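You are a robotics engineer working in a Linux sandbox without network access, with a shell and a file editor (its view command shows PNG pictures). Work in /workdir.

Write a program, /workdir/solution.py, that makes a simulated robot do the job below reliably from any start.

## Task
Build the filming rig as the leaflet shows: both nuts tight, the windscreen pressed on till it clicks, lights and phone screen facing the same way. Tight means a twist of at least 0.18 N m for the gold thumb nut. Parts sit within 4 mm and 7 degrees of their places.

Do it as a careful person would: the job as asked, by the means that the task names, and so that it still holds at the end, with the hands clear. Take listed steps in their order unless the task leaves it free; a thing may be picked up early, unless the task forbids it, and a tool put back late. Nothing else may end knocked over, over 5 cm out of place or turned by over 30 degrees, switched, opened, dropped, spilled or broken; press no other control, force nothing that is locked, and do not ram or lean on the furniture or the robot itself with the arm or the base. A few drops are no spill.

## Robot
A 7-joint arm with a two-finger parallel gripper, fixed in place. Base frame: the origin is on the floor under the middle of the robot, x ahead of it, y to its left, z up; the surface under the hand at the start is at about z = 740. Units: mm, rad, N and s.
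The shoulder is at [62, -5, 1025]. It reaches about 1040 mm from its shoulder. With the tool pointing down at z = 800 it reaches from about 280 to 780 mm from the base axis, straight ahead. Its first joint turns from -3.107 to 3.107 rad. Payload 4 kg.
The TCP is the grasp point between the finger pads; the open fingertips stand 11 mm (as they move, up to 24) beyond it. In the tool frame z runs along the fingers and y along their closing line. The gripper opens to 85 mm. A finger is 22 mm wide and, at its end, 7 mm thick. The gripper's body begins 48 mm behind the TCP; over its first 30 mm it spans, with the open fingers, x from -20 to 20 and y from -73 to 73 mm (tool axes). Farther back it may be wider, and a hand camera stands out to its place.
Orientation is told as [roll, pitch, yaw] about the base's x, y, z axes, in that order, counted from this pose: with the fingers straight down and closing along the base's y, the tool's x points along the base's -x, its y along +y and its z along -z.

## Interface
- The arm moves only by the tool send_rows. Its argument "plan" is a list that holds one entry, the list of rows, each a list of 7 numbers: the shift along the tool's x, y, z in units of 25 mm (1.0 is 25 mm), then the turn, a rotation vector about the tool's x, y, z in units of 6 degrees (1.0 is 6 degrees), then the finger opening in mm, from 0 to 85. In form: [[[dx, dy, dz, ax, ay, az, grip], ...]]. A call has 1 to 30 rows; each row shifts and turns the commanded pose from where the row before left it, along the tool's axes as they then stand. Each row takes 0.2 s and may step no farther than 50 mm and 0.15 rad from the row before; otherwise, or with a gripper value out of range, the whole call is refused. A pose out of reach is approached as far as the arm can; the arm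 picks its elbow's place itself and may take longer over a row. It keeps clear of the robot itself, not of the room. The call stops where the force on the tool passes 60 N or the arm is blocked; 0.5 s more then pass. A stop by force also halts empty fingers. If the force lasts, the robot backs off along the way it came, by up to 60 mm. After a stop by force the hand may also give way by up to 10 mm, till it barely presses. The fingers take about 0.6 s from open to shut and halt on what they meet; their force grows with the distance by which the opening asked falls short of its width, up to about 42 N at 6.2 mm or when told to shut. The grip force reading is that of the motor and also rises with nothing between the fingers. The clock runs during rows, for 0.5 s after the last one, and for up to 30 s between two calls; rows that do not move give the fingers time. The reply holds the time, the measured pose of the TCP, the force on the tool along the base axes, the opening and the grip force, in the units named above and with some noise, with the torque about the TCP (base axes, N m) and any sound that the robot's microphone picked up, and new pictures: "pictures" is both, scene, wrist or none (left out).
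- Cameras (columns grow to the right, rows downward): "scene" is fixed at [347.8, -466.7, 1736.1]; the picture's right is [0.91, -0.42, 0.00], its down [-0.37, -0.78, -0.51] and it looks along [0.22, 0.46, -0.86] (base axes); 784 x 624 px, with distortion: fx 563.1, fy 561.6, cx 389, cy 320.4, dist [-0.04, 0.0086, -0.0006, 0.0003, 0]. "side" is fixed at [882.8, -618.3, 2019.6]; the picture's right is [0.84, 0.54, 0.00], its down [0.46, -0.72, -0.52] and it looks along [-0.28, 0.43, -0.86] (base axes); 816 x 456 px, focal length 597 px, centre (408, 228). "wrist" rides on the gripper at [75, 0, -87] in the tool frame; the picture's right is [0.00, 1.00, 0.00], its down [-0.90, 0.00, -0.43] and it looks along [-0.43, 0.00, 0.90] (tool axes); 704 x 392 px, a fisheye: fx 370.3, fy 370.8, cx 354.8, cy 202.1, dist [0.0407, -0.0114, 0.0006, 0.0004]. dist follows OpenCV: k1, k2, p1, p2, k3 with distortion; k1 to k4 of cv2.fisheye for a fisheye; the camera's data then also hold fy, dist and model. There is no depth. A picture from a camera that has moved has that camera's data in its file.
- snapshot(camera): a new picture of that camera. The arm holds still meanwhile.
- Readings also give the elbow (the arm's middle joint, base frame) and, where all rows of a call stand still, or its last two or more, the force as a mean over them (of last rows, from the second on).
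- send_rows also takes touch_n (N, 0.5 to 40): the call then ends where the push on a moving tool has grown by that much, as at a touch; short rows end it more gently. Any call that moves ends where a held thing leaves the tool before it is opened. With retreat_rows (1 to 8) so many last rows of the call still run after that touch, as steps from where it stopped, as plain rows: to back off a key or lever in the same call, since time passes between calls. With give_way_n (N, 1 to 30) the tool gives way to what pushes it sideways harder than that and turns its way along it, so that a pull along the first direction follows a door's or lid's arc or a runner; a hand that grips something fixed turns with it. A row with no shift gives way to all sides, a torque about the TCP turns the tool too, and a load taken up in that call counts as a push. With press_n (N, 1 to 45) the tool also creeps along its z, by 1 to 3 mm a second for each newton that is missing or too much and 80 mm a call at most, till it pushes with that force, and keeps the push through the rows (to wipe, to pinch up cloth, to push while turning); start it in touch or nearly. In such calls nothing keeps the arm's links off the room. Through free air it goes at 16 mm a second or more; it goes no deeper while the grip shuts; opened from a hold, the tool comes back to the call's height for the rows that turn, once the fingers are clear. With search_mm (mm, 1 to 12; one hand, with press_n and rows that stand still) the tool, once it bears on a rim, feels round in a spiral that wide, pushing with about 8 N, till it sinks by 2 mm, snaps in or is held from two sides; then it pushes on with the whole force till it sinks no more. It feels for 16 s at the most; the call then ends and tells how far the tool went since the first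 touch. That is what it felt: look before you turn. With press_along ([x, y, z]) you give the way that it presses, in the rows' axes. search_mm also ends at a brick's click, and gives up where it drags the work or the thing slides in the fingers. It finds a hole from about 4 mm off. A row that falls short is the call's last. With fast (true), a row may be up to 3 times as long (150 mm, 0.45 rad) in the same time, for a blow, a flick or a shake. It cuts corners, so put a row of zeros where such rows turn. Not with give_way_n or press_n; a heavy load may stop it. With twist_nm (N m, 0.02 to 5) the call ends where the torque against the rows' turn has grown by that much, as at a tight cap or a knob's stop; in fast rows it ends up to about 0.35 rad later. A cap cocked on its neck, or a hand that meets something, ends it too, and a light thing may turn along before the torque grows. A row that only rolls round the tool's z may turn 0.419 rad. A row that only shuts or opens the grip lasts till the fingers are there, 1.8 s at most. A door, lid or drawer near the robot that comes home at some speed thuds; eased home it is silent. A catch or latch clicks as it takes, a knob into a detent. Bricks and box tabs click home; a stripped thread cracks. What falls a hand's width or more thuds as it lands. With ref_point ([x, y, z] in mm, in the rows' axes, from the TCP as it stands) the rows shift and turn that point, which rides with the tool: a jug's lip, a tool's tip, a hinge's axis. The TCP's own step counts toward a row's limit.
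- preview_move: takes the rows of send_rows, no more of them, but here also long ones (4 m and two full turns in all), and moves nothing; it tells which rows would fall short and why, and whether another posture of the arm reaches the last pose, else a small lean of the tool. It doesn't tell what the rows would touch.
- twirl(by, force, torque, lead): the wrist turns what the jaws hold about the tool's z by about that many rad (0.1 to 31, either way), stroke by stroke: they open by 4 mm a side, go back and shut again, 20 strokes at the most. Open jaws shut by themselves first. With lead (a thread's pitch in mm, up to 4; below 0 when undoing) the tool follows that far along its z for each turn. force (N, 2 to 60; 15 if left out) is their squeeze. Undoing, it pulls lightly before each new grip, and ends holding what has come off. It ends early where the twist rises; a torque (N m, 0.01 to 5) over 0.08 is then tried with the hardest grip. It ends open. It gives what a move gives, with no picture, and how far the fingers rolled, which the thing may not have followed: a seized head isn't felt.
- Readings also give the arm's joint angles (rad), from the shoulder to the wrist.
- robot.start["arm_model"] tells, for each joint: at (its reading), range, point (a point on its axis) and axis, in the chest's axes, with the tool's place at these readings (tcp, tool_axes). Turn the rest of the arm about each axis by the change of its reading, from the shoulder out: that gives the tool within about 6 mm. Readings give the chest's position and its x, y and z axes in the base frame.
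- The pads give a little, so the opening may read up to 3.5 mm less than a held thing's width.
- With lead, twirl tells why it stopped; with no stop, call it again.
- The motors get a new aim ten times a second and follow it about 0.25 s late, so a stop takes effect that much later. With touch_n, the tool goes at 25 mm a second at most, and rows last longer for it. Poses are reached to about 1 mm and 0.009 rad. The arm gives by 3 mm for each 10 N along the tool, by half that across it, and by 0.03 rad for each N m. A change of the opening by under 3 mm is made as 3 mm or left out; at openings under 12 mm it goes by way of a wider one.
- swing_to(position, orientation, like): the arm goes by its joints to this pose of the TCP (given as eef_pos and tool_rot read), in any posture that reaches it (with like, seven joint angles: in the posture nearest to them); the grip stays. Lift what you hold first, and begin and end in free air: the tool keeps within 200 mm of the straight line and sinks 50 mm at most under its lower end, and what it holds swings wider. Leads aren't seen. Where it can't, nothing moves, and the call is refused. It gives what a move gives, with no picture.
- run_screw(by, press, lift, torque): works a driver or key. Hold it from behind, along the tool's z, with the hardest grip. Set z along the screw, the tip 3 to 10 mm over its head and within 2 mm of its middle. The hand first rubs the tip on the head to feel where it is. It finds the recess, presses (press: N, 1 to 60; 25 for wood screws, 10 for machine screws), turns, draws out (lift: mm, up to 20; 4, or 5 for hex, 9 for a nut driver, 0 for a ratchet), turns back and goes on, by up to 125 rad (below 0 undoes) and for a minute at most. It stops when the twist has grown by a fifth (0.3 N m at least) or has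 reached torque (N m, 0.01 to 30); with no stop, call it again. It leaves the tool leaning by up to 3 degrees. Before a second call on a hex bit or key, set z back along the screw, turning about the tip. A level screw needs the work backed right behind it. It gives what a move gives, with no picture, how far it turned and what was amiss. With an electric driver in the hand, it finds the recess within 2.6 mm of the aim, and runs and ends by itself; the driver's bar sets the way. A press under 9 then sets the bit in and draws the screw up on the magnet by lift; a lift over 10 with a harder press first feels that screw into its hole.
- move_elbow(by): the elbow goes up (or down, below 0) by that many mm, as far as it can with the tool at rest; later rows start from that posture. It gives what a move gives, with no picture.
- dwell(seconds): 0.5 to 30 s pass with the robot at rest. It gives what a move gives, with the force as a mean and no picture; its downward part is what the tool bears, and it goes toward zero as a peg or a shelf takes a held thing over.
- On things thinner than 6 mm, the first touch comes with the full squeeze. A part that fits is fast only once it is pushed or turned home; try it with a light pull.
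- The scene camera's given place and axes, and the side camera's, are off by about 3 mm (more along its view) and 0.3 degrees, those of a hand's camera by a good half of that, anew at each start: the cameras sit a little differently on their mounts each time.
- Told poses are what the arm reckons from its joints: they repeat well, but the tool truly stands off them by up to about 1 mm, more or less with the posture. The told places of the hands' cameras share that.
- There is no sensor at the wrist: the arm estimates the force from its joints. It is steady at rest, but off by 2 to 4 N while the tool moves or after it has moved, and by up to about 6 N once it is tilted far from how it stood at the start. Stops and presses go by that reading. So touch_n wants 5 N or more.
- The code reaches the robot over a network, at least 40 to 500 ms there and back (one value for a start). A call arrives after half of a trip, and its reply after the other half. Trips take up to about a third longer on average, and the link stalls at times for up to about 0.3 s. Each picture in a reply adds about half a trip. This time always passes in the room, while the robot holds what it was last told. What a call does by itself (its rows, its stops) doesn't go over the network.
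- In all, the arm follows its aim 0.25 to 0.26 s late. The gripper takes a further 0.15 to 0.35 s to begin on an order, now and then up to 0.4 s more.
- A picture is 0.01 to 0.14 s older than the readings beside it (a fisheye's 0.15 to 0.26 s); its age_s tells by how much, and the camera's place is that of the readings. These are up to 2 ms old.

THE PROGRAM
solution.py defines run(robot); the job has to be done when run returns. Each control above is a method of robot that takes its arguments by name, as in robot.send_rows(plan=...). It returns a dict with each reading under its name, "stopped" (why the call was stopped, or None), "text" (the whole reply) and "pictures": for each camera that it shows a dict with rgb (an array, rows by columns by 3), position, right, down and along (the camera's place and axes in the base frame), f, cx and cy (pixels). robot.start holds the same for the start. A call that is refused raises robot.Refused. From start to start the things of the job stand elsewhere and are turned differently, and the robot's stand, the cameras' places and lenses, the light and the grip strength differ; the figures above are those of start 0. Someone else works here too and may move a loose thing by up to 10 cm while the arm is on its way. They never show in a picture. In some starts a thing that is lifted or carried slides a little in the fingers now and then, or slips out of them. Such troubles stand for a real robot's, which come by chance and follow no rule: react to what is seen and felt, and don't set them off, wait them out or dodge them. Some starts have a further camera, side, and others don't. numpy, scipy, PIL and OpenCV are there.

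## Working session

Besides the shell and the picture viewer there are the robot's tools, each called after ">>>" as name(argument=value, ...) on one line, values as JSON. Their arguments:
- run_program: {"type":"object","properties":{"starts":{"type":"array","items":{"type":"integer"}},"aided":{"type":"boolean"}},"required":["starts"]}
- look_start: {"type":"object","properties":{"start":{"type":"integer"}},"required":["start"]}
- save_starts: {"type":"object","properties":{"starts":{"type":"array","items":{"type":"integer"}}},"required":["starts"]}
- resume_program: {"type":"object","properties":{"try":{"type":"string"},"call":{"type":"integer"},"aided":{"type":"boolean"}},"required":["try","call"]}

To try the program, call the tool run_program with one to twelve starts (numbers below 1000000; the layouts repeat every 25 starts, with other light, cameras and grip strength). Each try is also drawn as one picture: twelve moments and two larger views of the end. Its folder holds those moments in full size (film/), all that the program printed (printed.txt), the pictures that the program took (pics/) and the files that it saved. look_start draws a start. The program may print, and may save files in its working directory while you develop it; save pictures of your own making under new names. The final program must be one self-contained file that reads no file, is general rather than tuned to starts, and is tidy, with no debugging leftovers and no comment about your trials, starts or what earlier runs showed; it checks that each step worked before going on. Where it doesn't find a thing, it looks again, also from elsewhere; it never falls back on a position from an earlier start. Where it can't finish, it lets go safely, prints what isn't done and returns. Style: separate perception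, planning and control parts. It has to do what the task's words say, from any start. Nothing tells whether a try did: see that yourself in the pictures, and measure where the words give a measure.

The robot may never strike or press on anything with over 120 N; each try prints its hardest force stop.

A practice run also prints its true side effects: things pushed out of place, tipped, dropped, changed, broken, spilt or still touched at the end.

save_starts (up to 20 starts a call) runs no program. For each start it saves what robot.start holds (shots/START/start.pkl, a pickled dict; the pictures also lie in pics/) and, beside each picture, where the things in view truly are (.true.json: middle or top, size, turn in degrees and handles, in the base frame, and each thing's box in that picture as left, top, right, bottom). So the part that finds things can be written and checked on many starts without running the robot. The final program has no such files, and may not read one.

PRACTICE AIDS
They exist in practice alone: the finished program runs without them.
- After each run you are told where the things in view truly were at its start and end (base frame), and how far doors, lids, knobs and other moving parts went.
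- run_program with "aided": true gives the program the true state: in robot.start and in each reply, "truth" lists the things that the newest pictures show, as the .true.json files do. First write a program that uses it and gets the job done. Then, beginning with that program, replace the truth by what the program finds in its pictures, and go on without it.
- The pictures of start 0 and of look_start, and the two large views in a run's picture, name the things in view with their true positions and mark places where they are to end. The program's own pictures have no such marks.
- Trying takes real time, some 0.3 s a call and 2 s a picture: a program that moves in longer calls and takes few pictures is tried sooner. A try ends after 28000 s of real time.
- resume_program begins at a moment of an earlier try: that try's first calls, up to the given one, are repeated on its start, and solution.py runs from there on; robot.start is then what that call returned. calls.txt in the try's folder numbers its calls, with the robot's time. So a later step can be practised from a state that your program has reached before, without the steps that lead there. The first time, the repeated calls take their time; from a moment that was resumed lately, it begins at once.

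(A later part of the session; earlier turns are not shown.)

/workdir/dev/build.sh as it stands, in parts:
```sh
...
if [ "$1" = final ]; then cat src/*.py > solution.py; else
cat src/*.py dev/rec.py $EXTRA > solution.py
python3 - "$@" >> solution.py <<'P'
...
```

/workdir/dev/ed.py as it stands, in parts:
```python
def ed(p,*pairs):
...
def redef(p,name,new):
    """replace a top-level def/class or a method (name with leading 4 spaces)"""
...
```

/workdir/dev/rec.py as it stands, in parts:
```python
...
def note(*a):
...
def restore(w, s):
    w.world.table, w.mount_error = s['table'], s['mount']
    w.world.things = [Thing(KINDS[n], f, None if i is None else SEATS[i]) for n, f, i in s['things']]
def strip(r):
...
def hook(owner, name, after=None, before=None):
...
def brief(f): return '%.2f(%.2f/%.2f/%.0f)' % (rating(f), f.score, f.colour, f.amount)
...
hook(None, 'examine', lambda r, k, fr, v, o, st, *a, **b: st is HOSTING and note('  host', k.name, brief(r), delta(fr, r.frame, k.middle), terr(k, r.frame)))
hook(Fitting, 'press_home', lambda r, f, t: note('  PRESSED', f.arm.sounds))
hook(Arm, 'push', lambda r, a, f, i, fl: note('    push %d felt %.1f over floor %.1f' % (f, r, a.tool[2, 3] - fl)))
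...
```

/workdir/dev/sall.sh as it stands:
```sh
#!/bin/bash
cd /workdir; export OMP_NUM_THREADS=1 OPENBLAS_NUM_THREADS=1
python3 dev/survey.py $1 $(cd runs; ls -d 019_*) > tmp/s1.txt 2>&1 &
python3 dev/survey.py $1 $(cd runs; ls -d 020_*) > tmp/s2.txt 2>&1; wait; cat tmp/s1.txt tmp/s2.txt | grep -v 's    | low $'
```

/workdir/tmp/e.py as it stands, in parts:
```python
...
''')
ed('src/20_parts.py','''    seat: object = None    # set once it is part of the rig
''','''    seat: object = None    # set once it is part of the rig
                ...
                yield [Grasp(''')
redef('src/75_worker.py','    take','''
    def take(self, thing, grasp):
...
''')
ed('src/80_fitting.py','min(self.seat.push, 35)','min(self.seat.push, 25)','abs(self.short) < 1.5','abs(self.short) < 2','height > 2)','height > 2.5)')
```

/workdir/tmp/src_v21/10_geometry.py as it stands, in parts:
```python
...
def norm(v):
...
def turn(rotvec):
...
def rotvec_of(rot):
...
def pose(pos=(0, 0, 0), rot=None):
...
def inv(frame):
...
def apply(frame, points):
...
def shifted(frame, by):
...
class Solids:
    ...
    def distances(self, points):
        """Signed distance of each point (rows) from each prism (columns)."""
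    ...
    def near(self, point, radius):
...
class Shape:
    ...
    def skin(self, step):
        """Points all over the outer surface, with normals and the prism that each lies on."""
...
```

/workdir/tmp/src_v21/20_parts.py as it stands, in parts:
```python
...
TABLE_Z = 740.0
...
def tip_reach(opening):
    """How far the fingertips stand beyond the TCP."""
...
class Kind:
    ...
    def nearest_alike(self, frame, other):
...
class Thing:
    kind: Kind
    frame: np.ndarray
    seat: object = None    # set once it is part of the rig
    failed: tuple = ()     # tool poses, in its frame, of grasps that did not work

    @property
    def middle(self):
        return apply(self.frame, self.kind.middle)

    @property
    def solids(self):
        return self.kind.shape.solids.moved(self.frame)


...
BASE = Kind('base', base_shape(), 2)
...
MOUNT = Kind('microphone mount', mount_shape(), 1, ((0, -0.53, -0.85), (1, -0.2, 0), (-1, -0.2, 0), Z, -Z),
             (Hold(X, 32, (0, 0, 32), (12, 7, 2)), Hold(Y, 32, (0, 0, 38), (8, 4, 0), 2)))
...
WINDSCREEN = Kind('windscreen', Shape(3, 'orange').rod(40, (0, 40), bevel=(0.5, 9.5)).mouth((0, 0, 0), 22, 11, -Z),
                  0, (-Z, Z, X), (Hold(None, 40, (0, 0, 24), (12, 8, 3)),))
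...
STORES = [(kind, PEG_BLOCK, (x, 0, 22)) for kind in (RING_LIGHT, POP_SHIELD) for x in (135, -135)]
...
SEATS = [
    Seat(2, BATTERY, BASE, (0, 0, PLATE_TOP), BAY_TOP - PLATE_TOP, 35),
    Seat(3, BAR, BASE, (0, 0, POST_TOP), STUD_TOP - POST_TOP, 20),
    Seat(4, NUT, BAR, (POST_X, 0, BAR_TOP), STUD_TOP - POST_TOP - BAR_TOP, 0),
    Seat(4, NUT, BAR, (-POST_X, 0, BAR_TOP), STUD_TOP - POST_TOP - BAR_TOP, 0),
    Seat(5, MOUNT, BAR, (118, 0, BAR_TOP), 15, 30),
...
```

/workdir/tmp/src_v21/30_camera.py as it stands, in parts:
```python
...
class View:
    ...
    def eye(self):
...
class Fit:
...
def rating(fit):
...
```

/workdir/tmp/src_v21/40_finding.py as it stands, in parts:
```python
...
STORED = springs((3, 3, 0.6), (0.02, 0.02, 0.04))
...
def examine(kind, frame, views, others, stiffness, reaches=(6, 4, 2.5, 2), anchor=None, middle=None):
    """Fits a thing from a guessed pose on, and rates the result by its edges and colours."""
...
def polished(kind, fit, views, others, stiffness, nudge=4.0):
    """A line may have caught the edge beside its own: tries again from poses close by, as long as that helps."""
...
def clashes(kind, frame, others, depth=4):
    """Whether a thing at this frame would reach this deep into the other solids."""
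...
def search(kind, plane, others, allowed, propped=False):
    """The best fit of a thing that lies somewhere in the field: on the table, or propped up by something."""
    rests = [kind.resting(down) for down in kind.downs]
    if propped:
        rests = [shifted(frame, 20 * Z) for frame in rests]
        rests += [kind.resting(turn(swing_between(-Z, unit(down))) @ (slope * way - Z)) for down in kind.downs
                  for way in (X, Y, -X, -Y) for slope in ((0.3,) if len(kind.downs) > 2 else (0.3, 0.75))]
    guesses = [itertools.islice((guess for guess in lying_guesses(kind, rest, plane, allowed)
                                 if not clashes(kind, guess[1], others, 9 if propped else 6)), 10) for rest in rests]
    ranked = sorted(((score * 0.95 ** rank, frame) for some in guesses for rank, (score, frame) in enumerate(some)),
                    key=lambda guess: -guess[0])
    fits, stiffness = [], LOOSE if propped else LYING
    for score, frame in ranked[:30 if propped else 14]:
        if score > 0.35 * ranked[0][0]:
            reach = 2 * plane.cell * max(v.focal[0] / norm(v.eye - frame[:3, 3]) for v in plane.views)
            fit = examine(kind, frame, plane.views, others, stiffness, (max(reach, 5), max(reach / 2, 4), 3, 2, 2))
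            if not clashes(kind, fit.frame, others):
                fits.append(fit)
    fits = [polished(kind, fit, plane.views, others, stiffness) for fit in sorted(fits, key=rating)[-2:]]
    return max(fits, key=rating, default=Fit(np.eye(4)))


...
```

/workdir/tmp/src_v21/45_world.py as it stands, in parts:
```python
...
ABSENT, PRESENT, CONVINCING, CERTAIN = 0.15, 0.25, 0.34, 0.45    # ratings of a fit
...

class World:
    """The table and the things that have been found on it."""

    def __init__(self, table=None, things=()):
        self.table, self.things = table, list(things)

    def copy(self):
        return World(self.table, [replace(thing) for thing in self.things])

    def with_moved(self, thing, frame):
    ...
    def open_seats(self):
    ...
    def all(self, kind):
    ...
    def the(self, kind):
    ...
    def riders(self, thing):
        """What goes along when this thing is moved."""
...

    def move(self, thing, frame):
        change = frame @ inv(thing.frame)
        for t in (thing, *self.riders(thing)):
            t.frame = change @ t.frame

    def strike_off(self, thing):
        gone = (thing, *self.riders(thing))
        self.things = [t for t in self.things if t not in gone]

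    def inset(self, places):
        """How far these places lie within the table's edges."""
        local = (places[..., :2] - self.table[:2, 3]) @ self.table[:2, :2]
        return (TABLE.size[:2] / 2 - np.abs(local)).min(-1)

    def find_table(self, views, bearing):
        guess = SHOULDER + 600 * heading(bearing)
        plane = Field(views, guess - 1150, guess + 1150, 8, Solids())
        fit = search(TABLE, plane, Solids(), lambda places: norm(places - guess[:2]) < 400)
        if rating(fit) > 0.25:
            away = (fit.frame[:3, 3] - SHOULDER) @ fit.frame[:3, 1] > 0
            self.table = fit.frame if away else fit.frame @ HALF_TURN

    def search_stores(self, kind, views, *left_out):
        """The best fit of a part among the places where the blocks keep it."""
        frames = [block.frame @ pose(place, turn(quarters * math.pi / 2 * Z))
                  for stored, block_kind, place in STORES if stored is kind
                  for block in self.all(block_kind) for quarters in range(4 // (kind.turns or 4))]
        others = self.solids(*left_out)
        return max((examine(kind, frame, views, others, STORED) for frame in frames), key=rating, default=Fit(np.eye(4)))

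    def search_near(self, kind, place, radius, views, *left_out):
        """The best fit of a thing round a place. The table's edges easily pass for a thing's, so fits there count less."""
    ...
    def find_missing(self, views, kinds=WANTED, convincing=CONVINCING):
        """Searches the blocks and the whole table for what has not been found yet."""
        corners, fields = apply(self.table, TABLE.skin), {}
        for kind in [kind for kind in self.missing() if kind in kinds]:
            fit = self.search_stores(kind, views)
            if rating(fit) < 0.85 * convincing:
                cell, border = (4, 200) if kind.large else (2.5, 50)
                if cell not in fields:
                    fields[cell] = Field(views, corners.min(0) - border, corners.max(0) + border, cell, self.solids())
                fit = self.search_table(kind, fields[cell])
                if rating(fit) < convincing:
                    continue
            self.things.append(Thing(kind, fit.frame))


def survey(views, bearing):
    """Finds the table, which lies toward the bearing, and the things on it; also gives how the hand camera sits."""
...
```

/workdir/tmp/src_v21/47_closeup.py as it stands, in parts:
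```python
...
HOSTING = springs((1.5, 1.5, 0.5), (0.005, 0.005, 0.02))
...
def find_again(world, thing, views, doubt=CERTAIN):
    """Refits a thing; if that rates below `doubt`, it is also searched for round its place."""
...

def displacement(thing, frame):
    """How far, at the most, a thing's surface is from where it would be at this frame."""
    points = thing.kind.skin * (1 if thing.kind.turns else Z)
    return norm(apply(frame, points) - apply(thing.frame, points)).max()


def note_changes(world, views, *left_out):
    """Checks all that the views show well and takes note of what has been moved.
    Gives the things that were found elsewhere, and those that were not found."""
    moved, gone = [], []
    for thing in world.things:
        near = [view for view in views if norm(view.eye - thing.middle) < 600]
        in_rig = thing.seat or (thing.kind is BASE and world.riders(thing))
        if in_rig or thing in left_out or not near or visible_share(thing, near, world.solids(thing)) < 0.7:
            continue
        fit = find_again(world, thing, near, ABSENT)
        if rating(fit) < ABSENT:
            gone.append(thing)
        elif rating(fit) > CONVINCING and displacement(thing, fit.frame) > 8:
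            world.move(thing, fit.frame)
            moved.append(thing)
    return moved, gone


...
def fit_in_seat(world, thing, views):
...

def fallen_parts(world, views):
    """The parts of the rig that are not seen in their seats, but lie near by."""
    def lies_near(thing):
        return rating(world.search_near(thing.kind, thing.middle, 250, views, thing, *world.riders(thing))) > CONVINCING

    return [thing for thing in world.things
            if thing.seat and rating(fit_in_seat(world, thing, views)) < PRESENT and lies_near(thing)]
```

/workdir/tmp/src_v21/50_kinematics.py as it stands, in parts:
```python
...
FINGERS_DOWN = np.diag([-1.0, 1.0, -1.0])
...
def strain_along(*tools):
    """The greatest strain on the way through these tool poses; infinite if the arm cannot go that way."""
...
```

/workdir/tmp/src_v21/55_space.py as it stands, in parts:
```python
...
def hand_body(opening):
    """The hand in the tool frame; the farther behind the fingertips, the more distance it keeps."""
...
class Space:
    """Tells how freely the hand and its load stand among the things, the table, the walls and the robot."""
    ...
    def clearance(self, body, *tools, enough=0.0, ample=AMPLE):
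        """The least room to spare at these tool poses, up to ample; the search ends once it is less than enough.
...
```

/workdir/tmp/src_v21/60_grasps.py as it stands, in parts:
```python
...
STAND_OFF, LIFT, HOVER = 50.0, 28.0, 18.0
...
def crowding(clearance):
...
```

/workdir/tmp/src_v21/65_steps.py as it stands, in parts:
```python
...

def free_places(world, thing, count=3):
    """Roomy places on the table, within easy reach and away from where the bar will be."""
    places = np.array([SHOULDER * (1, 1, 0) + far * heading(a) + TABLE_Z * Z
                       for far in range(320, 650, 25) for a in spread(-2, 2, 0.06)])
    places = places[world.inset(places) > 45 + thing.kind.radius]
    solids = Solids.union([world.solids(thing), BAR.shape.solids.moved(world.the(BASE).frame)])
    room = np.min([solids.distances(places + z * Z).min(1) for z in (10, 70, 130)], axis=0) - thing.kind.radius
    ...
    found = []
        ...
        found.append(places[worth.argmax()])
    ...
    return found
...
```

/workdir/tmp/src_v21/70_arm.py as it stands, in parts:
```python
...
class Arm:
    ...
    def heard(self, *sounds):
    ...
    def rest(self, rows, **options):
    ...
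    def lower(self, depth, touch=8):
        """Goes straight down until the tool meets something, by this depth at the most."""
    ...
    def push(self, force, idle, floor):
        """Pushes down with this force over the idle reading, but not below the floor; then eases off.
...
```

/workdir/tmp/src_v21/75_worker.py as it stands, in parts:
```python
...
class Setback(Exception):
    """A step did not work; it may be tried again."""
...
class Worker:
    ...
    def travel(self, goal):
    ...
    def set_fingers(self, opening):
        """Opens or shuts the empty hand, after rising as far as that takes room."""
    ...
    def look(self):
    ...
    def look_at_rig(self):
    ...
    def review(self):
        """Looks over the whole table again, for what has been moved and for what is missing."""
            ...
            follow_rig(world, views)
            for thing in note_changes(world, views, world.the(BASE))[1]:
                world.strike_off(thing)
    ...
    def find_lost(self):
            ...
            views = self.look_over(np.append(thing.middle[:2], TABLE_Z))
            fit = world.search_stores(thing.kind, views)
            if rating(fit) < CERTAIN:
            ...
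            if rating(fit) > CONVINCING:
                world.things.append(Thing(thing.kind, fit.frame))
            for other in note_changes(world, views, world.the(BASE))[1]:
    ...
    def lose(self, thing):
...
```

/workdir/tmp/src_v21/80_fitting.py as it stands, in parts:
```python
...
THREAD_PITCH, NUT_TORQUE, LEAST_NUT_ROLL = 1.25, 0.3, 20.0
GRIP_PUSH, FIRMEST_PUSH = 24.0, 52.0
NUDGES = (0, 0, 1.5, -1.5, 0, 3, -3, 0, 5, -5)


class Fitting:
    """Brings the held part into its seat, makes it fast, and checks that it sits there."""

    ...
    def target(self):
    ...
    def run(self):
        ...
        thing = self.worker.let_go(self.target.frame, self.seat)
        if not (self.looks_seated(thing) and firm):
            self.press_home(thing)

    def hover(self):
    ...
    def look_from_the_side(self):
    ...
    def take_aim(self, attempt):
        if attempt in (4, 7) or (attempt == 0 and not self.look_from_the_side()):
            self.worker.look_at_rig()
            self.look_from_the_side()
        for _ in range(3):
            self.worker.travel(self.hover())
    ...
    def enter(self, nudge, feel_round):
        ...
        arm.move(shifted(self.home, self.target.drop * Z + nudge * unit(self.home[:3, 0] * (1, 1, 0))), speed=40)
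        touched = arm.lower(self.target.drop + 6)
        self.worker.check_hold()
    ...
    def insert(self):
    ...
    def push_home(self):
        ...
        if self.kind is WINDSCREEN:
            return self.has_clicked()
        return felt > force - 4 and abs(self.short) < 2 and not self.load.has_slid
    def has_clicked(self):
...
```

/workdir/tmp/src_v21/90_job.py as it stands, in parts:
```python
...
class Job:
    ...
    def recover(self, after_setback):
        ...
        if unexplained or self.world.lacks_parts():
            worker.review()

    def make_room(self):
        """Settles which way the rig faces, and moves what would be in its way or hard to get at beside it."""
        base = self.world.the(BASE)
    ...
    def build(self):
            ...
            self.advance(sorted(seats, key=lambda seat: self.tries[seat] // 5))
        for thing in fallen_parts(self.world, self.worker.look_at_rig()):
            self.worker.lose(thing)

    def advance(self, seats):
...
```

```bash
cd /workdir && python3 - <<'P'
import sys; sys.path.insert(0,'dev')
from ed import ed, redef
ed('src/20_parts.py', """    failed: tuple = ()     # tool poses, in its frame, of grasps that did not work
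""", """    failed: tuple = ()     # tool poses, in its frame, of grasps that did not work
    felt_home: bool = False
""")
redef('src/45_world.py','    move','''
    def move(self, thing, frame):
        change = frame @ inv(thing.frame)
        for t in (thing, *self.riders(thing)):
            t.frame = pose(apply(change, t.frame[:3, 3]), turn(rotvec_of(change[:3, :3] @ t.frame[:3, :3])))

    def ready_seats(self, kind):
        """The open seats for a part whose host is in the rig, each with its pose."""
        hosts = [thing for thing in self.things if thing.seat or thing.kind is BASE]
        return [(seat, host.frame @ pose(seat.place)) for seat in self.open_seats() if seat.kind is kind
                for host in hosts if host.kind is seat.host]

    def add(self, kind, frame):
        """Takes in a thing that has been found; a push-fit part that sits in its seat counts as part of the rig."""
        thing = Thing(kind, frame)
        for seat, home in self.ready_seats(kind):
            home = kind.nearest_alike(home, frame)
            if seat.push and displacement(thing, home) < 5:
                thing = Thing(kind, home, seat)
        self.things.append(thing)
''')
redef('src/45_world.py','    search_stores','''
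    def search_berths(self, kind, views):
        """The best fit of a part among the places where the blocks or the rig hold it."""
        berths = [block.frame @ pose(place) for stored, block_kind, place in STORES if stored is kind
                  for block in self.all(block_kind)] + [home for _, home in self.ready_seats(kind)]
        frames = [berth @ pose(rot=turn(i * math.pi / 2 * Z)) for berth in berths for i in range(4 // (kind.turns or 4))]
        others = self.solids()
        return max((examine(kind, frame, views, others, STORED) for frame in frames), key=rating, default=Fit(np.eye(4)))
''')
ed('src/45_world.py',"fit = self.search_stores(kind, views)","fit = self.search_berths(kind, views)",
 "            self.things.append(Thing(kind, fit.frame))\n\n\ndef survey","            self.add(kind, fit.frame)\n\n\ndef survey",
 "class World:\n", '''def displacement(thing, frame):
    """How far, at the most, a thing's surface is from where it would be at this frame."""
    points = thing.kind.skin * (1 if thing.kind.turns else Z)
    return norm(apply(frame, points) - apply(thing.frame, points)).max()


class World:
''')
redef('src/47_closeup.py','displacement','')
ed('src/47_closeup.py',"def note_changes(world, views, *left_out):","def note_changes(world, views, *left_out, doubt=ABSENT):",
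 "fit = find_again(world, thing, near, ABSENT)","fit = find_again(world, thing, near, doubt)")
redef('src/47_closeup.py','fallen_parts','''
def has_fallen(world, thing, views):
    """Whether a part of the rig is not seen in its seat, but lies near by."""
    return (rating(fit_in_seat(world, thing, views)) < ABSENT and
            rating(world.search_near(thing.kind, thing.middle, 250, views, thing, *world.riders(thing))) > CONVINCING)


def stands_proud(world, thing, views):
    """Whether a part of the rig is seen to stand too high in its seat."""
    others = world.solids(thing)
    fits = [examine(thing.kind, shifted(thing.frame, up * Z), views, others, HOSTING) for up in (0, 2, 4, 7, 10, 13, 16)]
    return max(map(rating, fits[2:])) > max(1.08 * max(map(rating, fits[:2])), PRESENT)
''')
redef('src/40_finding.py','clashes','''
def can_lie(kind, frame, others, play, propped):
    """Whether a thing could lie at this frame, within this play: neither in the table nor in the other solids,
    and against one of them if it is propped up."""
    points = apply(frame, np.vstack([kind.skin[::3], kind.shape.solids.centre]))
    gap = others.near(apply(frame, kind.middle), kind.radius + 2 * play).distances(points).min(initial=math.inf)
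    return min(gap, points[:, 2].min() - TABLE_Z) > -play and (not propped or gap < 2 * play)
''')
ed('src/40_finding.py',"if not clashes(kind, guess[1], others, 9 if propped else 6)), 10)","if can_lie(kind, guess[1], others, 9 if propped else 6, propped)), 10)",
"            if not clashes(kind, fit.frame, others):\n","            if can_lie(kind, fit.frame, others, 4, propped):\n",
"""    fits = [polished(kind, fit, plane.views, others, stiffness) for fit in sorted(fits, key=rating)[-2:]]
    return max(fits, key=rating, default=Fit(np.eye(4)))""","""    better = [polished(kind, fit, plane.views, others, stiffness) for fit in sorted(fits, key=rating)[-2:]]
    fits += [fit for fit in better if can_lie(kind, fit.frame, others, 5, propped)]
    return max(fits, key=rating, default=Fit(np.eye(4)))""")
ed('src/75_worker.py',"fit = world.search_stores(thing.kind, views)","fit = world.search_berths(thing.kind, views)",
"world.things.append(Thing(thing.kind, fit.frame))","world.add(thing.kind, fit.frame)",
"""            for thing in note_changes(world, views, world.the(BASE))[1]:""","""            for thing in note_changes(world, views, world.the(BASE), doubt=CERTAIN)[1]:""")
# planning: pressing pose
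ed('src/65_steps.py',"def free_places(world", '''def pressing_pose(world, thing):
    """The tool's pose and the fingers' opening with which the fingertips touch a seated part's top."""
    kind, opening = thing.kind, 20 if thing.kind is MOUNT else 0
    space, top = Space(world, thing), kind.skin[norm(kind.skin[:, :2]) < 17, 2].max()
    tools = [thing.frame @ pose((top + tip_reach(opening)) * Z, turn(yaw * Z) @ FINGERS_DOWN)
             for yaw in np.arange(4) * math.pi / 2]
    return min(tools, key=lambda tool: strain_along(shifted(tool, (HOVER + thing.seat.entry) * Z), tool)
               + crowding(space.clearance(hand_body(opening), tool))), opening


def topmost(world, thing):
    """The part through which a part of the rig can be pressed down."""
    over = [rider for rider in world.riders(thing) if norm(rider.frame[:2, 3] - thing.frame[:2, 3]) < 10]
    return max([thing] + over, key=lambda part: part.frame[2, 3])


def free_places(world''')
for n in ('looks_seated','press_home','has_clicked'): redef('src/80_fitting.py','    '+n,'')
ed('src/80_fitting.py',"class Fitting:\n",'''def has_clicked(arm):
    return arm.heard('click', 'snap')


def looks_seated(worker, thing):
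    fit = fit_in_seat(worker.world, thing, [worker.look()])
    return fit.score > 0.42 and fit.amount > 15 and -4 < fit.frame[2, 3] - thing.frame[2, 3] < 2.5


def press_on(worker, thing, force):
    """Presses on a seated part's top with the fingertips; gives how far it was felt to stand above its place."""
    arm, (touch, opening) = worker.arm, pressing_pose(worker.world, thing)
    above = shifted(touch, (HOVER + thing.seat.entry) * Z)
    worker.set_fingers(opening)
    worker.travel(above)
    arm.rest(3)
    idle = arm.force
    if arm.lower(above[2, 3] - touch[2, 3] + OVERRUN):
        arm.push(force, idle, touch[2, 3] - (9 if thing.kind is WINDSCREEN else 4))
    short = arm.tool[2, 3] - touch[2, 3]
    arm.move(above, speed=100)
    return short


def press_home(worker, thing):
    """Presses on a part until it is felt, or heard, to be home. One that will not go home has to be fitted anew."""
    for force in (thing.seat.push, min(1.35 * thing.seat.push, FIRMEST_PUSH)):
        short = press_on(worker, thing, force)
        if has_clicked(worker.arm) if thing.kind is WINDSCREEN else -4 < short < 2.5:
            return
    if short > 3:
        thing.frame, thing.seat = shifted(thing.frame, short * Z), None
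        raise Setback(f'the {thing.kind.name} does not go home')
    if short < -4 and not looks_seated(worker, thing):
        worker.lose(thing)


def check_rig(worker):
    """Looks over the parts on the bar: one that has fallen out is lost, one that may not be home is pressed on."""
    world, views = worker.world, worker.look_at_rig()
    for thing in [thing for thing in world.things if thing.seat]:
        on_top = thing.seat.push and thing.seat.host is not BASE
        if on_top and has_fallen(world, thing, views):
            worker.lose(thing)
        if not thing.felt_home or (on_top and stands_proud(world, thing, views)):
            press_home(worker, topmost(world, thing))
            thing.felt_home = True


class Fitting:
''',
"""        if not (self.looks_seated(thing) and firm):
            self.press_home(thing)
""","""        if not (looks_seated(self.worker, thing) and firm):
            press_home(self.worker, thing)
        thing.felt_home = True
""",
"return self.has_clicked()","return has_clicked(self.arm)",
"touched = arm.lower(self.target.drop + 6)","touched = arm.lower(self.target.drop + OVERRUN)",
"GRIP_PUSH, FIRMEST_PUSH = 24.0, 52.0\n","GRIP_PUSH, FIRMEST_PUSH = 24.0, 52.0\nOVERRUN = 11.0    # the arm gives, so it aims this far beyond a place at which it expects a touch\n",
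"""            self.worker.look_at_rig()
            self.look_from_the_side()
""","""            views = self.worker.look_at_rig()
            if not self.look_from_the_side() and self.host.seat and any(
                    fault(self.world, self.host, views) for fault in (has_fallen, stands_proud)):
                raise Setback(f'the {self.host.kind.name} has come out of its seat')
""")
ed('src/90_job.py',"""        for thing in fallen_parts(self.world, self.worker.look_at_rig()):
            self.worker.lose(thing)
""","""        check_rig(self.worker)
""",
"""            worker.review()
""","""            worker.review()
        if unexplained or any(thing.seat and not thing.felt_home for thing in self.world.things):
            check_rig(worker)
""")
ed('dev/rec.py',"hook(Fitting, 'press_home', lambda r, f, t: note('  PRESSED', f.arm.sounds))",
"""hook(None, 'press_on', lambda r, w, t, f: note('  PRESSED', t.kind.name, float(f), 'short', float(r), w.arm.sounds))
hook(None, 'stands_proud', lambda r, w, t, v: r and note('  PROUD', t.kind.name))
hook(None, 'has_fallen', lambda r, w, t, v: r and note('  FALLEN', t.kind.name))""",
"None if i is None else SEATS[i])","None if i is None else SEATS[i], felt_home=True)")
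P
grep -n "search_stores\|clashes\|fallen_parts" src/* dev/*.py; dev/build.sh 99
```

```text
dev/det.py:30:            f=search_stores(k,dict(found),V,K) if any(s[0] is k for s in STORES) else search(k,F,K,free)
2880 solution.py
```

```bash
cd /workdir && python3 - <<'P'
import sys; sys.path.insert(0,'dev')
from ed import ed, redef
ed('src/80_fitting.py',"""            press_home(worker, topmost(world, thing))
            thing.felt_home = True
""","""            thing.felt_home = True
            press_home(worker, topmost(world, thing))
""")
P
sed -i 's/felt_home/checked/g' src/*.py dev/rec.py; sed -i 's/    checked: bool = False/    checked: bool = False  # whether its fit in the rig has been tried/' src/20_parts.py
cat > dev/brief.sh <<'E'
#!/bin/bash
# brief.sh RUN... : only the unusual lines
for r in "$@"; do echo "## $r"; grep -E "Setback|SLIP|CHANGES|REVIEW|SHOVE|PARK|PRESSED|enter False|home False|screwed False|HOOK|PROUD|FALLEN|Traceback|Error|site.*Drag|Not done|SOUND" /workdir/runs/$r/notes.txt | grep -v "SOUND.*snap" | cut -c1-${W:-120} | head -${N:-30}; done
E
chmod +x dev/brief.sh; dev/build.sh 99; (export OMP_NUM_THREADS=1 OPENBLAS_NUM_THREADS=1; nohup dev/sall.sh 8 > tmp/sall.out 2>&1 &)
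```

```text
2880 solution.py
```

>>> run_program(starts=[125,126,128,130,142,143,148,149], aided=true)

```text
start 125: the program ran to its end; ended at 1402 s after 454 calls; force stops 0; side effects: none; picture: runs/023_start125/film.png
truly, at the start (base frame, mm): filming rig base middle [517.0, 259.0, 786.0], turned -175.0 degrees; white battery pack middle [485.0, 477.0, 752.0], turned 11.0 degrees; pink rig bar middle [707.0, 115.0, 748.0], turned -87.0 degrees; stand ring light middle [597.0, -315.0, 827.0], turned 180.0 degrees; blue phone cradle middle [460.0, -249.0, 773.0], turned 67.0 degrees; grey fill light middle [493.0, -3.0, 751.0], turned -13.0 degrees; red microphone mount middle [675.0, -370.0, 760.0], turned -108.0 degrees; black pop shield middle [597.0, -45.0, 806.0], turned 180.0 degrees; purple phone middle [602.0, 494.0, 814.0], turned 17.0 degrees; yellow light filter middle [622.0, 427.0, 780.0], turned 17.0 degrees; silver pencil microphone middle [635.0, 383.0, 797.0], turned 17.0 degrees; gold thumb nut middle [660.0, -162.0, 747.0], turned 88.0 degrees; gold thumb nut middle [707.0, -177.0, 747.0], turned -169.0 degrees; orange windscreen middle [654.0, 560.0, 760.0], turned -175.0 degrees; peg block middle [597.0, -180.0, 751.0], turned -90.0 degrees
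truly, at the end (base frame, mm): filming rig base middle [517.0, 259.0, 786.0], turned -175.0 degrees; white battery pack middle [517.0, 259.0, 766.0], turned -175.0 degrees; pink rig bar middle [518.0, 260.0, 814.0], turned -175.0 degrees; stand ring light middle [340.0, 244.0, 887.0], turned 5.0 degrees; blue phone cradle middle [518.0, 260.0, 840.0], turned -175.0 degrees; grey fill light middle [695.0, 275.0, 847.0], turned 6.0 degrees; red microphone mount middle [637.0, 254.0, 837.0], turned 5.0 degrees; black pop shield middle [639.0, 230.0, 894.0], turned -175.0 degrees; purple phone middle [517.0, 260.0, 912.0], turned -175.0 degrees; yellow light filter middle [696.0, 269.0, 876.0], turned 6.0 degrees; silver pencil microphone middle [635.0, 269.0, 889.0], turned 5.0 degrees; gold thumb nut middle [587.0, 265.0, 829.0], turned 78.0 degrees; gold thumb nut middle [447.0, 253.0, 829.0], turned -176.0 degrees; orange windscreen middle [635.0, 269.0, 936.0], turned -143.0 degrees; slotted block middle [619.0, 435.0, 752.0], turned 106.0 degrees; filming rig leaflet middle [872.0, 45.0, 873.0], turned -82.0 degrees
[454] The rig is built.

start 126: the program ran to its end; ended at 3368 s after 1183 calls; force stops 0; side effects: none; picture: runs/023_start126/film.png
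truly, at the start (base frame, mm): filming rig base middle [562.0, 214.0, 786.0], turned 79.0 degrees; white battery pack middle [346.0, 356.0, 752.0], turned 6.0 degrees; pink rig bar middle [704.0, 388.0, 748.0], turned 88.0 degrees; stand ring light middle [634.0, -232.0, 827.0], turned 169.0 degrees; blue phone cradle middle [412.0, 28.0, 773.0], turned 23.0 degrees; grey fill light middle [396.0, -76.0, 751.0], turned -84.0 degrees; red microphone mount middle [570.0, -196.0, 760.0], turned 84.0 degrees; black pop shield middle [684.0, 33.0, 806.0], turned 169.0 degrees; purple phone middle [617.0, 526.0, 814.0], turned -16.0 degrees; yellow light filter middle [598.0, 458.0, 780.0], turned -16.0 degrees; silver pencil microphone middle [585.0, 414.0, 797.0], turned -16.0 degrees; gold thumb nut middle [470.0, -238.0, 747.0], turned 151.0 degrees; gold thumb nut middle [447.0, 92.0, 747.0], turned 158.0 degrees; orange windscreen middle [475.0, 367.0, 760.0], turned -14.0 degrees
truly, at the end (base frame, mm): filming rig base middle [531.0, 217.0, 786.0], turned 97.0 degrees; white battery pack middle [531.0, 217.0, 766.0], turned 97.0 degrees; pink rig bar middle [531.0, 218.0, 814.0], turned 97.0 degrees; stand ring light middle [553.0, 41.0, 887.0], turned 97.0 degrees; blue phone cradle middle [531.0, 218.0, 840.0], turned 97.0 degrees; grey fill light middle [510.0, 395.0, 847.0], turned 96.0 degrees; red microphone mount middle [533.0, 337.0, 837.0], turned 97.0 degrees; black pop shield middle [569.0, 305.0, 767.0], turned -85.0 degrees; purple phone middle [532.0, 218.0, 912.0], turned 97.0 degrees; yellow light filter middle [540.0, 486.0, 741.0], turned 128.0 degrees; silver pencil microphone middle [517.0, 334.0, 889.0], turned -22.0 degrees; gold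 thumb nut middle [523.0, 287.0, 829.0], turned 150.0 degrees; gold thumb nut middle [540.0, 148.0, 829.0], turned 149.0 degrees; orange windscreen middle [518.0, 334.0, 936.0], turned 80.0 degrees; slotted block middle [600.0, 467.0, 752.0], turned 74.0 degrees
[1183] Not done: these parts are not fitted: light filter (step 6), pop shield (step 7).

start 128: the program ran to its end; ended at 1198 s after 461 calls; force stops 0; side effects: none; picture: runs/023_start128/film.png
truly, at the start (base frame, mm): filming rig base middle [501.0, 262.0, 786.0], turned -177.0 degrees; white battery pack middle [502.0, 403.0, 752.0], turned -175.0 degrees; pink rig bar middle [667.0, 197.0, 748.0], turned -88.0 degrees; stand ring light middle [590.0, -211.0, 827.0], turned 180.0 degrees; blue phone cradle middle [358.0, -21.0, 773.0], turned 93.0 degrees; grey fill light middle [466.0, -254.0, 771.0], turned 64.0 degrees; red microphone mount middle [685.0, -76.0, 760.0], turned 163.0 degrees; black pop shield middle [590.0, 59.0, 806.0], turned 180.0 degrees; purple phone middle [627.0, 590.0, 814.0], turned -31.0 degrees; yellow light filter middle [592.0, 529.0, 780.0], turned -31.0 degrees; silver pencil microphone middle [568.0, 490.0, 797.0], turned -31.0 degrees; gold thumb nut middle [568.0, 165.0, 747.0], turned 135.0 degrees; gold thumb nut middle [474.0, -79.0, 747.0], turned 69.0 degrees; orange windscreen middle [495.0, 729.0, 760.0], turned 140.0 degrees
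truly, at the end (base frame, mm): filming rig base middle [501.0, 262.0, 786.0], turned -177.0 degrees; white battery pack middle [501.0, 262.0, 766.0], turned -177.0 degrees; pink rig bar middle [502.0, 262.0, 814.0], turned -177.0 degrees; stand ring light middle [324.0, 253.0, 887.0], turned 3.0 degrees; blue phone cradle middle [502.0, 262.0, 840.0], turned -177.0 degrees; grey fill light middle [679.0, 270.0, 847.0], turned 3.0 degrees; red microphone mount middle [621.0, 252.0, 837.0], turned 3.0 degrees; black pop shield middle [622.0, 227.0, 894.0], turned -177.0 degrees; purple phone middle [502.0, 262.0, 912.0], turned -177.0 degrees; yellow light filter middle [680.0, 264.0, 877.0], turned 4.0 degrees; silver pencil microphone middle [620.0, 267.0, 889.0], turned -26.0 degrees; gold thumb nut middle [571.0, 265.0, 829.0], turned 127.0 degrees; gold thumb nut middle [431.0, 259.0, 829.0], turned 60.0 degrees; orange windscreen middle [620.0, 267.0, 936.0], turned 171.0 degrees; peg block middle [590.0, -76.0, 751.0], turned -90.0 degrees; filming rig leaflet middle [845.0, 341.0, 873.0], turned -95.0 degrees
[461] The rig is built.

start 130: the program ran to its end; ended at 1102 s after 407 calls; force stops 0; side effects: none; picture: runs/023_start130/film.png
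truly, at the start (base frame, mm): filming rig base middle [391.0, 215.0, 786.0], turned -161.0 degrees; white battery pack middle [683.0, 405.0, 752.0], turned -75.0 degrees; pink rig bar middle [658.0, 102.0, 748.0], turned -94.0 degrees; stand ring light middle [597.0, -415.0, 827.0], turned 180.0 degrees; blue phone cradle middle [340.0, -39.0, 773.0], turned 70.0 degrees; grey fill light middle [442.0, -429.0, 751.0], turned 134.0 degrees; red microphone mount middle [665.0, -252.0, 760.0], turned -8.0 degrees; black pop shield middle [597.0, -145.0, 806.0], turned 180.0 degrees; purple phone middle [574.0, 393.0, 814.0], turned -8.0 degrees; yellow light filter middle [564.0, 324.0, 780.0], turned -8.0 degrees; silver pencil microphone middle [558.0, 278.0, 797.0], turned -8.0 degrees; gold thumb nut middle [458.0, 63.0, 747.0], turned 67.0 degrees; gold thumb nut middle [463.0, -20.0, 747.0], turned -6.0 degrees; orange windscreen middle [413.0, 353.0, 760.0], turned -30.0 degrees; slotted block middle [566.0, 333.0, 752.0], turned 82.0 degrees
truly, at the end (base frame, mm): filming rig base middle [397.0, 199.0, 786.0], turned -170.0 degrees; white battery pack middle [397.0, 200.0, 766.0], turned 10.0 degrees; pink rig bar middle [397.0, 199.0, 814.0], turned -170.0 degrees; stand ring light middle [221.0, 169.0, 887.0], turned 10.0 degrees; blue phone cradle middle [397.0, 199.0, 840.0], turned 10.0 degrees; grey fill light middle [572.0, 228.0, 847.0], turned 10.0 degrees; red microphone mount middle [516.0, 203.0, 837.0], turned 10.0 degrees; black pop shield middle [520.0, 179.0, 894.0], turned -170.0 degrees; purple phone middle [397.0, 199.0, 912.0], turned 10.0 degrees; yellow light filter middle [573.0, 222.0, 876.0], turned 10.0 degrees; silver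 pencil microphone middle [513.0, 218.0, 889.0], turned -20.0 degrees; gold thumb nut middle [328.0, 188.0, 829.0], turned 66.0 degrees; gold thumb nut middle [466.0, 211.0, 829.0], turned -8.0 degrees; orange windscreen middle [514.0, 218.0, 936.0], turned -21.0 degrees; slotted block middle [566.0, 333.0, 752.0], turned 82.0 degrees
[407] The rig is built.

start 142: the program ran to its end; ended at 1859 s after 767 calls; force stops 0; side effects: none; picture: runs/023_start142/film.png
truly, at the start (base frame, mm): filming rig base middle [526.0, 89.0, 786.0], turned 63.0 degrees; white battery pack middle [684.0, 371.0, 752.0], turned -31.0 degrees; pink rig bar middle [668.0, 90.0, 748.0], turned -88.0 degrees; stand ring light middle [597.0, -365.0, 827.0], turned 180.0 degrees; blue phone cradle middle [437.0, -189.0, 773.0], turned 19.0 degrees; grey fill light middle [721.0, -381.0, 751.0], turned -96.0 degrees; red microphone mount middle [333.0, 40.0, 760.0], turned -153.0 degrees; black pop shield middle [597.0, -95.0, 806.0], turned 180.0 degrees; purple phone middle [564.0, 391.0, 814.0], turned 10.0 degrees; yellow light filter middle [576.0, 322.0, 780.0], turned 10.0 degrees; silver pencil microphone middle [584.0, 277.0, 797.0], turned 10.0 degrees; gold thumb nut middle [415.0, -265.0, 747.0], turned -172.0 degrees; gold thumb nut middle [743.0, -33.0, 747.0], turned -175.0 degrees; orange windscreen middle [464.0, 331.0, 760.0], turned 88.0 degrees; slotted block middle [575.0, 331.0, 752.0], turned 100.0 degrees
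truly, at the end (base frame, mm): filming rig base middle [526.0, 88.0, 786.0], turned 63.0 degrees; white battery pack middle [526.0, 88.0, 766.0], turned 63.0 degrees; pink rig bar middle [526.0, 88.0, 814.0], turned -117.0 degrees; stand ring light middle [446.0, -71.0, 887.0], turned 63.0 degrees; blue phone cradle middle [526.0, 88.0, 840.0], turned 63.0 degrees; grey fill light middle [607.0, 247.0, 847.0], turned 63.0 degrees; red microphone mount middle [594.0, 187.0, 837.0], turned 63.0 degrees; black pop shield middle [615.0, 176.0, 894.0], turned -117.0 degrees; purple phone middle [526.0, 89.0, 912.0], turned 63.0 degrees; yellow light filter middle [612.0, 244.0, 876.0], turned 63.0 degrees; silver pencil microphone middle [579.0, 194.0, 889.0], turned 4.0 degrees; gold thumb nut middle [558.0, 151.0, 829.0], turned 177.0 degrees; gold thumb nut middle [494.0, 26.0, 829.0], turned -60.0 degrees; orange windscreen middle [579.0, 194.0, 936.0], turned 93.0 degrees; filming rig leaflet middle [876.0, 28.0, 873.0], turned -88.0 degrees; peg block middle [597.0, -230.0, 751.0], turned -90.0 degrees
[767] The rig is built.

start 143: the program ran to its end; ended at 1166 s after 433 calls; force stops 0; side effects: none; picture: runs/023_start143/film.png
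truly, at the start (base frame, mm): filming rig base middle [357.0, 378.0, 786.0], turned 56.0 degrees; white battery pack middle [179.0, 449.0, 752.0], turned -40.0 degrees; pink rig bar middle [458.0, 558.0, 748.0], turned -43.0 degrees; stand ring light middle [716.0, 200.0, 827.0], turned -135.0 degrees; blue phone cradle middle [658.0, 327.0, 773.0], turned -55.0 degrees; grey fill light middle [736.0, 144.0, 751.0], turned 128.0 degrees; red microphone mount middle [470.0, 160.0, 760.0], turned -15.0 degrees; black pop shield middle [525.0, 390.0, 806.0], turned -135.0 degrees; purple phone middle [122.0, 826.0, 814.0], turned 37.0 degrees; yellow light filter middle [163.0, 770.0, 780.0], turned 37.0 degrees; silver pencil microphone middle [191.0, 733.0, 797.0], turned 37.0 degrees; gold thumb nut middle [447.0, 248.0, 747.0], turned -165.0 degrees; gold thumb nut middle [528.0, 277.0, 747.0], turned -126.0 degrees; orange windscreen middle [84.0, 622.0, 760.0], turned -90.0 degrees; peg block middle [620.0, 295.0, 751.0], turned -45.0 degrees
truly, at the end (base frame, mm): filming rig base middle [355.0, 376.0, 786.0], turned 56.0 degrees; white battery pack middle [355.0, 376.0, 766.0], turned -124.0 degrees; pink rig bar middle [355.0, 376.0, 814.0], turned -125.0 degrees; stand ring light middle [254.0, 230.0, 887.0], turned 55.0 degrees; blue phone cradle middle [355.0, 377.0, 840.0], turned -124.0 degrees; grey fill light middle [457.0, 523.0, 847.0], turned 56.0 degrees; red microphone mount middle [435.0, 465.0, 837.0], turned 55.0 degrees; black pop shield middle [455.0, 451.0, 894.0], turned -125.0 degrees; purple phone middle [356.0, 377.0, 912.0], turned 56.0 degrees; yellow light filter middle [462.0, 519.0, 876.0], turned 55.0 degrees; silver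 pencil microphone middle [423.0, 473.0, 889.0], turned 25.0 degrees; gold thumb nut middle [395.0, 434.0, 829.0], turned 179.0 degrees; gold thumb nut middle [316.0, 319.0, 829.0], turned -142.0 degrees; orange windscreen middle [423.0, 473.0, 936.0], turned -68.0 degrees; peg block middle [620.0, 295.0, 751.0], turned -45.0 degrees
[433] The rig is built.

start 148: the program ran to its end; ended at 1475 s after 531 calls; force stops 0; side effects: none; picture: runs/023_start148/film.png
truly, at the start (base frame, mm): filming rig base middle [498.0, 313.0, 786.0], turned -71.0 degrees; white battery pack middle [761.0, 596.0, 752.0], turned 60.0 degrees; pink rig bar middle [695.0, 315.0, 748.0], turned -94.0 degrees; stand ring light middle [653.0, -216.0, 827.0], turned -172.0 degrees; blue phone cradle middle [451.0, -209.0, 773.0], turned 178.0 degrees; grey fill light middle [667.0, -36.0, 780.0], turned -46.0 degrees; red microphone mount middle [369.0, -125.0, 760.0], turned -72.0 degrees; black pop shield middle [615.0, 51.0, 806.0], turned -172.0 degrees; purple phone middle [530.0, 597.0, 814.0], turned -25.0 degrees; yellow light filter middle [500.0, 534.0, 780.0], turned -25.0 degrees; silver pencil microphone middle [480.0, 493.0, 797.0], turned -25.0 degrees; gold thumb nut middle [578.0, 117.0, 747.0], turned -33.0 degrees; gold thumb nut middle [536.0, -137.0, 747.0], turned 162.0 degrees; orange windscreen middle [404.0, 671.0, 760.0], turned -163.0 degrees; peg block middle [634.0, -83.0, 751.0], turned -82.0 degrees; filming rig leaflet middle [862.0, 132.0, 873.0], turned -92.0 degrees
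truly, at the end (base frame, mm): filming rig base middle [498.0, 313.0, 786.0], turned -71.0 degrees; white battery pack middle [498.0, 313.0, 766.0], turned 109.0 degrees; pink rig bar middle [497.0, 313.0, 814.0], turned -71.0 degrees; stand ring light middle [556.0, 145.0, 887.0], turned 109.0 degrees; blue phone cradle middle [497.0, 314.0, 840.0], turned -71.0 degrees; grey fill light middle [439.0, 482.0, 847.0], turned 109.0 degrees; red microphone mount middle [473.0, 430.0, 837.0], turned 109.0 degrees; black pop shield middle [615.0, 51.0, 806.0], turned -172.0 degrees; purple phone middle [530.0, 597.0, 814.0], turned -25.0 degrees; yellow light filter middle [445.0, 484.0, 876.0], turned -71.0 degrees; silver pencil microphone middle [457.0, 425.0, 889.0], turned -10.0 degrees; gold thumb nut middle [521.0, 247.0, 829.0], turned -27.0 degrees; gold thumb nut middle [474.0, 379.0, 829.0], turned 139.0 degrees; orange windscreen middle [404.0, 671.0, 760.0], turned -163.0 degrees; filming rig leaflet middle [862.0, 132.0, 873.0], turned -92.0 degrees; slotted block middle [504.0, 542.0, 752.0], turned 65.0 degrees
[531] Not done: these parts are not fitted: phone (step 6), pop shield (step 7), windscreen (step 7).

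start 149: the program ran to its end; ended at 1411 s after 555 calls; force stops 0; side effects: none; picture: runs/023_start149/film.png
truly, at the start (base frame, mm): filming rig base middle [553.0, 40.0, 786.0], turned -90.0 degrees; white battery pack middle [399.0, 107.0, 752.0], turned -23.0 degrees; pink rig bar middle [688.0, 50.0, 748.0], turned -83.0 degrees; stand ring light middle [597.0, -415.0, 827.0], turned -180.0 degrees; blue phone cradle middle [437.0, -20.0, 773.0], turned -98.0 degrees; grey fill light middle [479.0, -397.0, 751.0], turned -70.0 degrees; red microphone mount middle [506.0, -276.0, 760.0], turned 108.0 degrees; black pop shield middle [597.0, -145.0, 806.0], turned -180.0 degrees; purple phone middle [593.0, 367.0, 814.0], turned -13.0 degrees; yellow light filter middle [577.0, 299.0, 780.0], turned -13.0 degrees; silver pencil microphone middle [567.0, 254.0, 797.0], turned -13.0 degrees; gold thumb nut middle [683.0, -222.0, 747.0], turned 90.0 degrees; gold thumb nut middle [531.0, -115.0, 747.0], turned 7.0 degrees; orange windscreen middle [720.0, 319.0, 760.0], turned -114.0 degrees; peg block middle [597.0, -280.0, 751.0], turned -90.0 degrees
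truly, at the end (base frame, mm): filming rig base middle [569.0, 43.0, 786.0], turned -99.0 degrees; white battery pack middle [569.0, 43.0, 766.0], turned -100.0 degrees; pink rig bar middle [569.0, 43.0, 814.0], turned -99.0 degrees; stand ring light middle [345.0, 293.0, 750.0], turned -149.0 degrees; blue phone cradle middle [569.0, 43.0, 840.0], turned -100.0 degrees; grey fill light middle [599.0, 219.0, 847.0], turned 81.0 degrees; red microphone mount middle [604.0, 157.0, 837.0], turned 81.0 degrees; black pop shield middle [597.0, -145.0, 806.0], turned -180.0 degrees; purple phone middle [593.0, 367.0, 814.0], turned -13.0 degrees; yellow light filter middle [577.0, 299.0, 780.0], turned -13.0 degrees; silver pencil microphone middle [567.0, 254.0, 797.0], turned -13.0 degrees; gold thumb nut middle [557.0, -26.0, 829.0], turned 104.0 degrees; gold thumb nut middle [580.0, 112.0, 829.0], turned 32.0 degrees; orange windscreen middle [720.0, 319.0, 760.0], turned -114.0 degrees; slotted block middle [579.0, 308.0, 752.0], turned 77.0 degrees
[555] Not done: these parts are not fitted: ring light (step 5), microphone (step 6), phone (step 6), light filter (step 6), pop shield (step 7), windscreen (step 7).
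```

```bash
cd /workdir; tail -5 tmp/sall.out | cut -c1-200; N=22 W=110 dev/brief.sh 023_start125 023_start128 023_start130 023_start143 023_start148 023_start149
```

```text
start112 31s    | low microphone 0.60/0.74
start115 43s  | ERR battery e464 t0 y42 | low battery 0.48/0.61
start118 45s    | low pop shield 0.60/0.64, fill light 0.54/0.74
start120 34s    | low fill light 0.56/0.75
start122 44s MISSING leaflet   | low 
## 023_start125
[43]   enter False (0,) [False] short 4.75 [0.24 0.15]
[311]   PRESSED microphone 30.0 short -0.27 []
[359]   enter False (0,) [False] short 46.28 [ 0.25 -0.33]
[369]   enter False (0,) [True] short 36.13 [-3.61 -2.63]
## 023_start128
[35]   load SLIP [-5.74 -0.03 -6.07] [ 0.01  1.51 -0.03]  T[-0.9 -3.7 20.6] t42
[47] Setback: the fill light is not where it should be.
[58]   CHANGES [[], ['thumb nut']]
[97]   enter False (0,) [False] short 4.99 [0.13 0.41]
[237]   home False -2.36
[250]   PRESSED fill light 20.0 short -0.57 []
[377]   enter False (0,) [False] short 43.44 [0.05 1.  ]
## 023_start130
[21] site (np.float64(1.0), Drag(side=1, angle=-0.17453292519943295, slide=0), ['fill light']) cpu 40.4
[317]   load SLIP [-0.32 -0.1  -0.42] [0.03 0.04 0.09]  T[0.4 1.2 0.9] t1
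[339]   home False 0.45
[351]   PRESSED light filter 22.0 short 0.9 []
## 023_start143
[41]   enter False (0,) [False] short 4.62 [0.39 0.92]
[54]   home False 2.37
[68]   PRESSED battery 35.0 short 0.61 []
[212] SHOVE fill light [-41.59 -37.5    0.  ] 25
[290]   load SLIP [1.35 0.05 1.42] [-0.03  0.12 -0.01]  T[-0.9  1.   0.9] t0
[297]   home False -1.43
[312]   PRESSED microphone 30.0 short -0.37 []
## 023_start148
[53] SOUND thud
[54] Setback: the thumb nut slipped out of the fingers.
[73] Setback: the battery slipped out of the fingers.
[99]   enter False (0,) [False] short 6.06 [0.53 0.08]
[112]   home False 3.13
[126]   PRESSED battery 35.0 short 1.04 []
[232] Setback: the fill light slipped out of the fingers.
[264] Setback: the fill light is not where it should be.
[310]   load SLIP [ 0.18 -0.    8.49] [ 0.07  0.24 -0.24]  T[ 0.4 -0.8  0.7] t1
[323]   home False 2.91
[335]   PRESSED phone cradle 30.0 short -0.39 []
[423] Setback: no way was found to take the phone.
[423] REVIEW
[441] HOOK (most recent call last):
TypeError: <lambda>() got an unexpected keyword argument 'doubt'
[441] HOOK ost recent call last):
TypeError: <lambda>() got an unexpected keyword argument 'doubt'
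[446] Setback: no way was found to take the phone.
[446] REVIEW
[462] HOOK (most recent call last):
TypeError: <lambda>() got an unexpected keyword argument 'doubt'
[462] HOOK ost recent call last):
## 023_start149
[20] site (np.float64(1.0), Drag(side=1, angle=-0.17453292519943295, slide=0), ['thumb nut']) cpu 44.65
[82]   home False 4.06
[95]   PRESSED battery 35.0 short 4.86 []
[105]   PRESSED battery 47.25 short 4.86 []
[105] Setback: the battery does not go home.
[105] REVIEW
[123] HOOK (most recent call last):
TypeError: <lambda>() got an unexpected keyword argument 'doubt'
[123] HOOK ost recent call last):
TypeError: <lambda>() got an unexpected keyword argument 'doubt'
[140]   load SLIP [-1.89  0.06 -0.83] [-0.08  4.94  0.28]  T[-0.8  0.8 -1. ] t5
[152]   home False 1.07
[165]   PRESSED battery 35.0 short 0.54 []
[222] Setback: the thumb nut slipped out of the fingers.
[223] Setback: the arm was stopped on its way.
[223] REVIEW
[242] HOOK (most recent call last):
TypeError: <lambda>() got an unexpected keyword argument 'doubt'
[242] HOOK ost recent call last):
TypeError: <lambda>() got an unexpected keyword argument 'doubt'
[367]   load SLIP [-5.51 -0.21  0.68] [0.07 0.02 0.08]  T[-1.   1.5  1.3] t3
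[374]   enter False (0,) [False] short 12.55 [ 0.11 -0.46]
```

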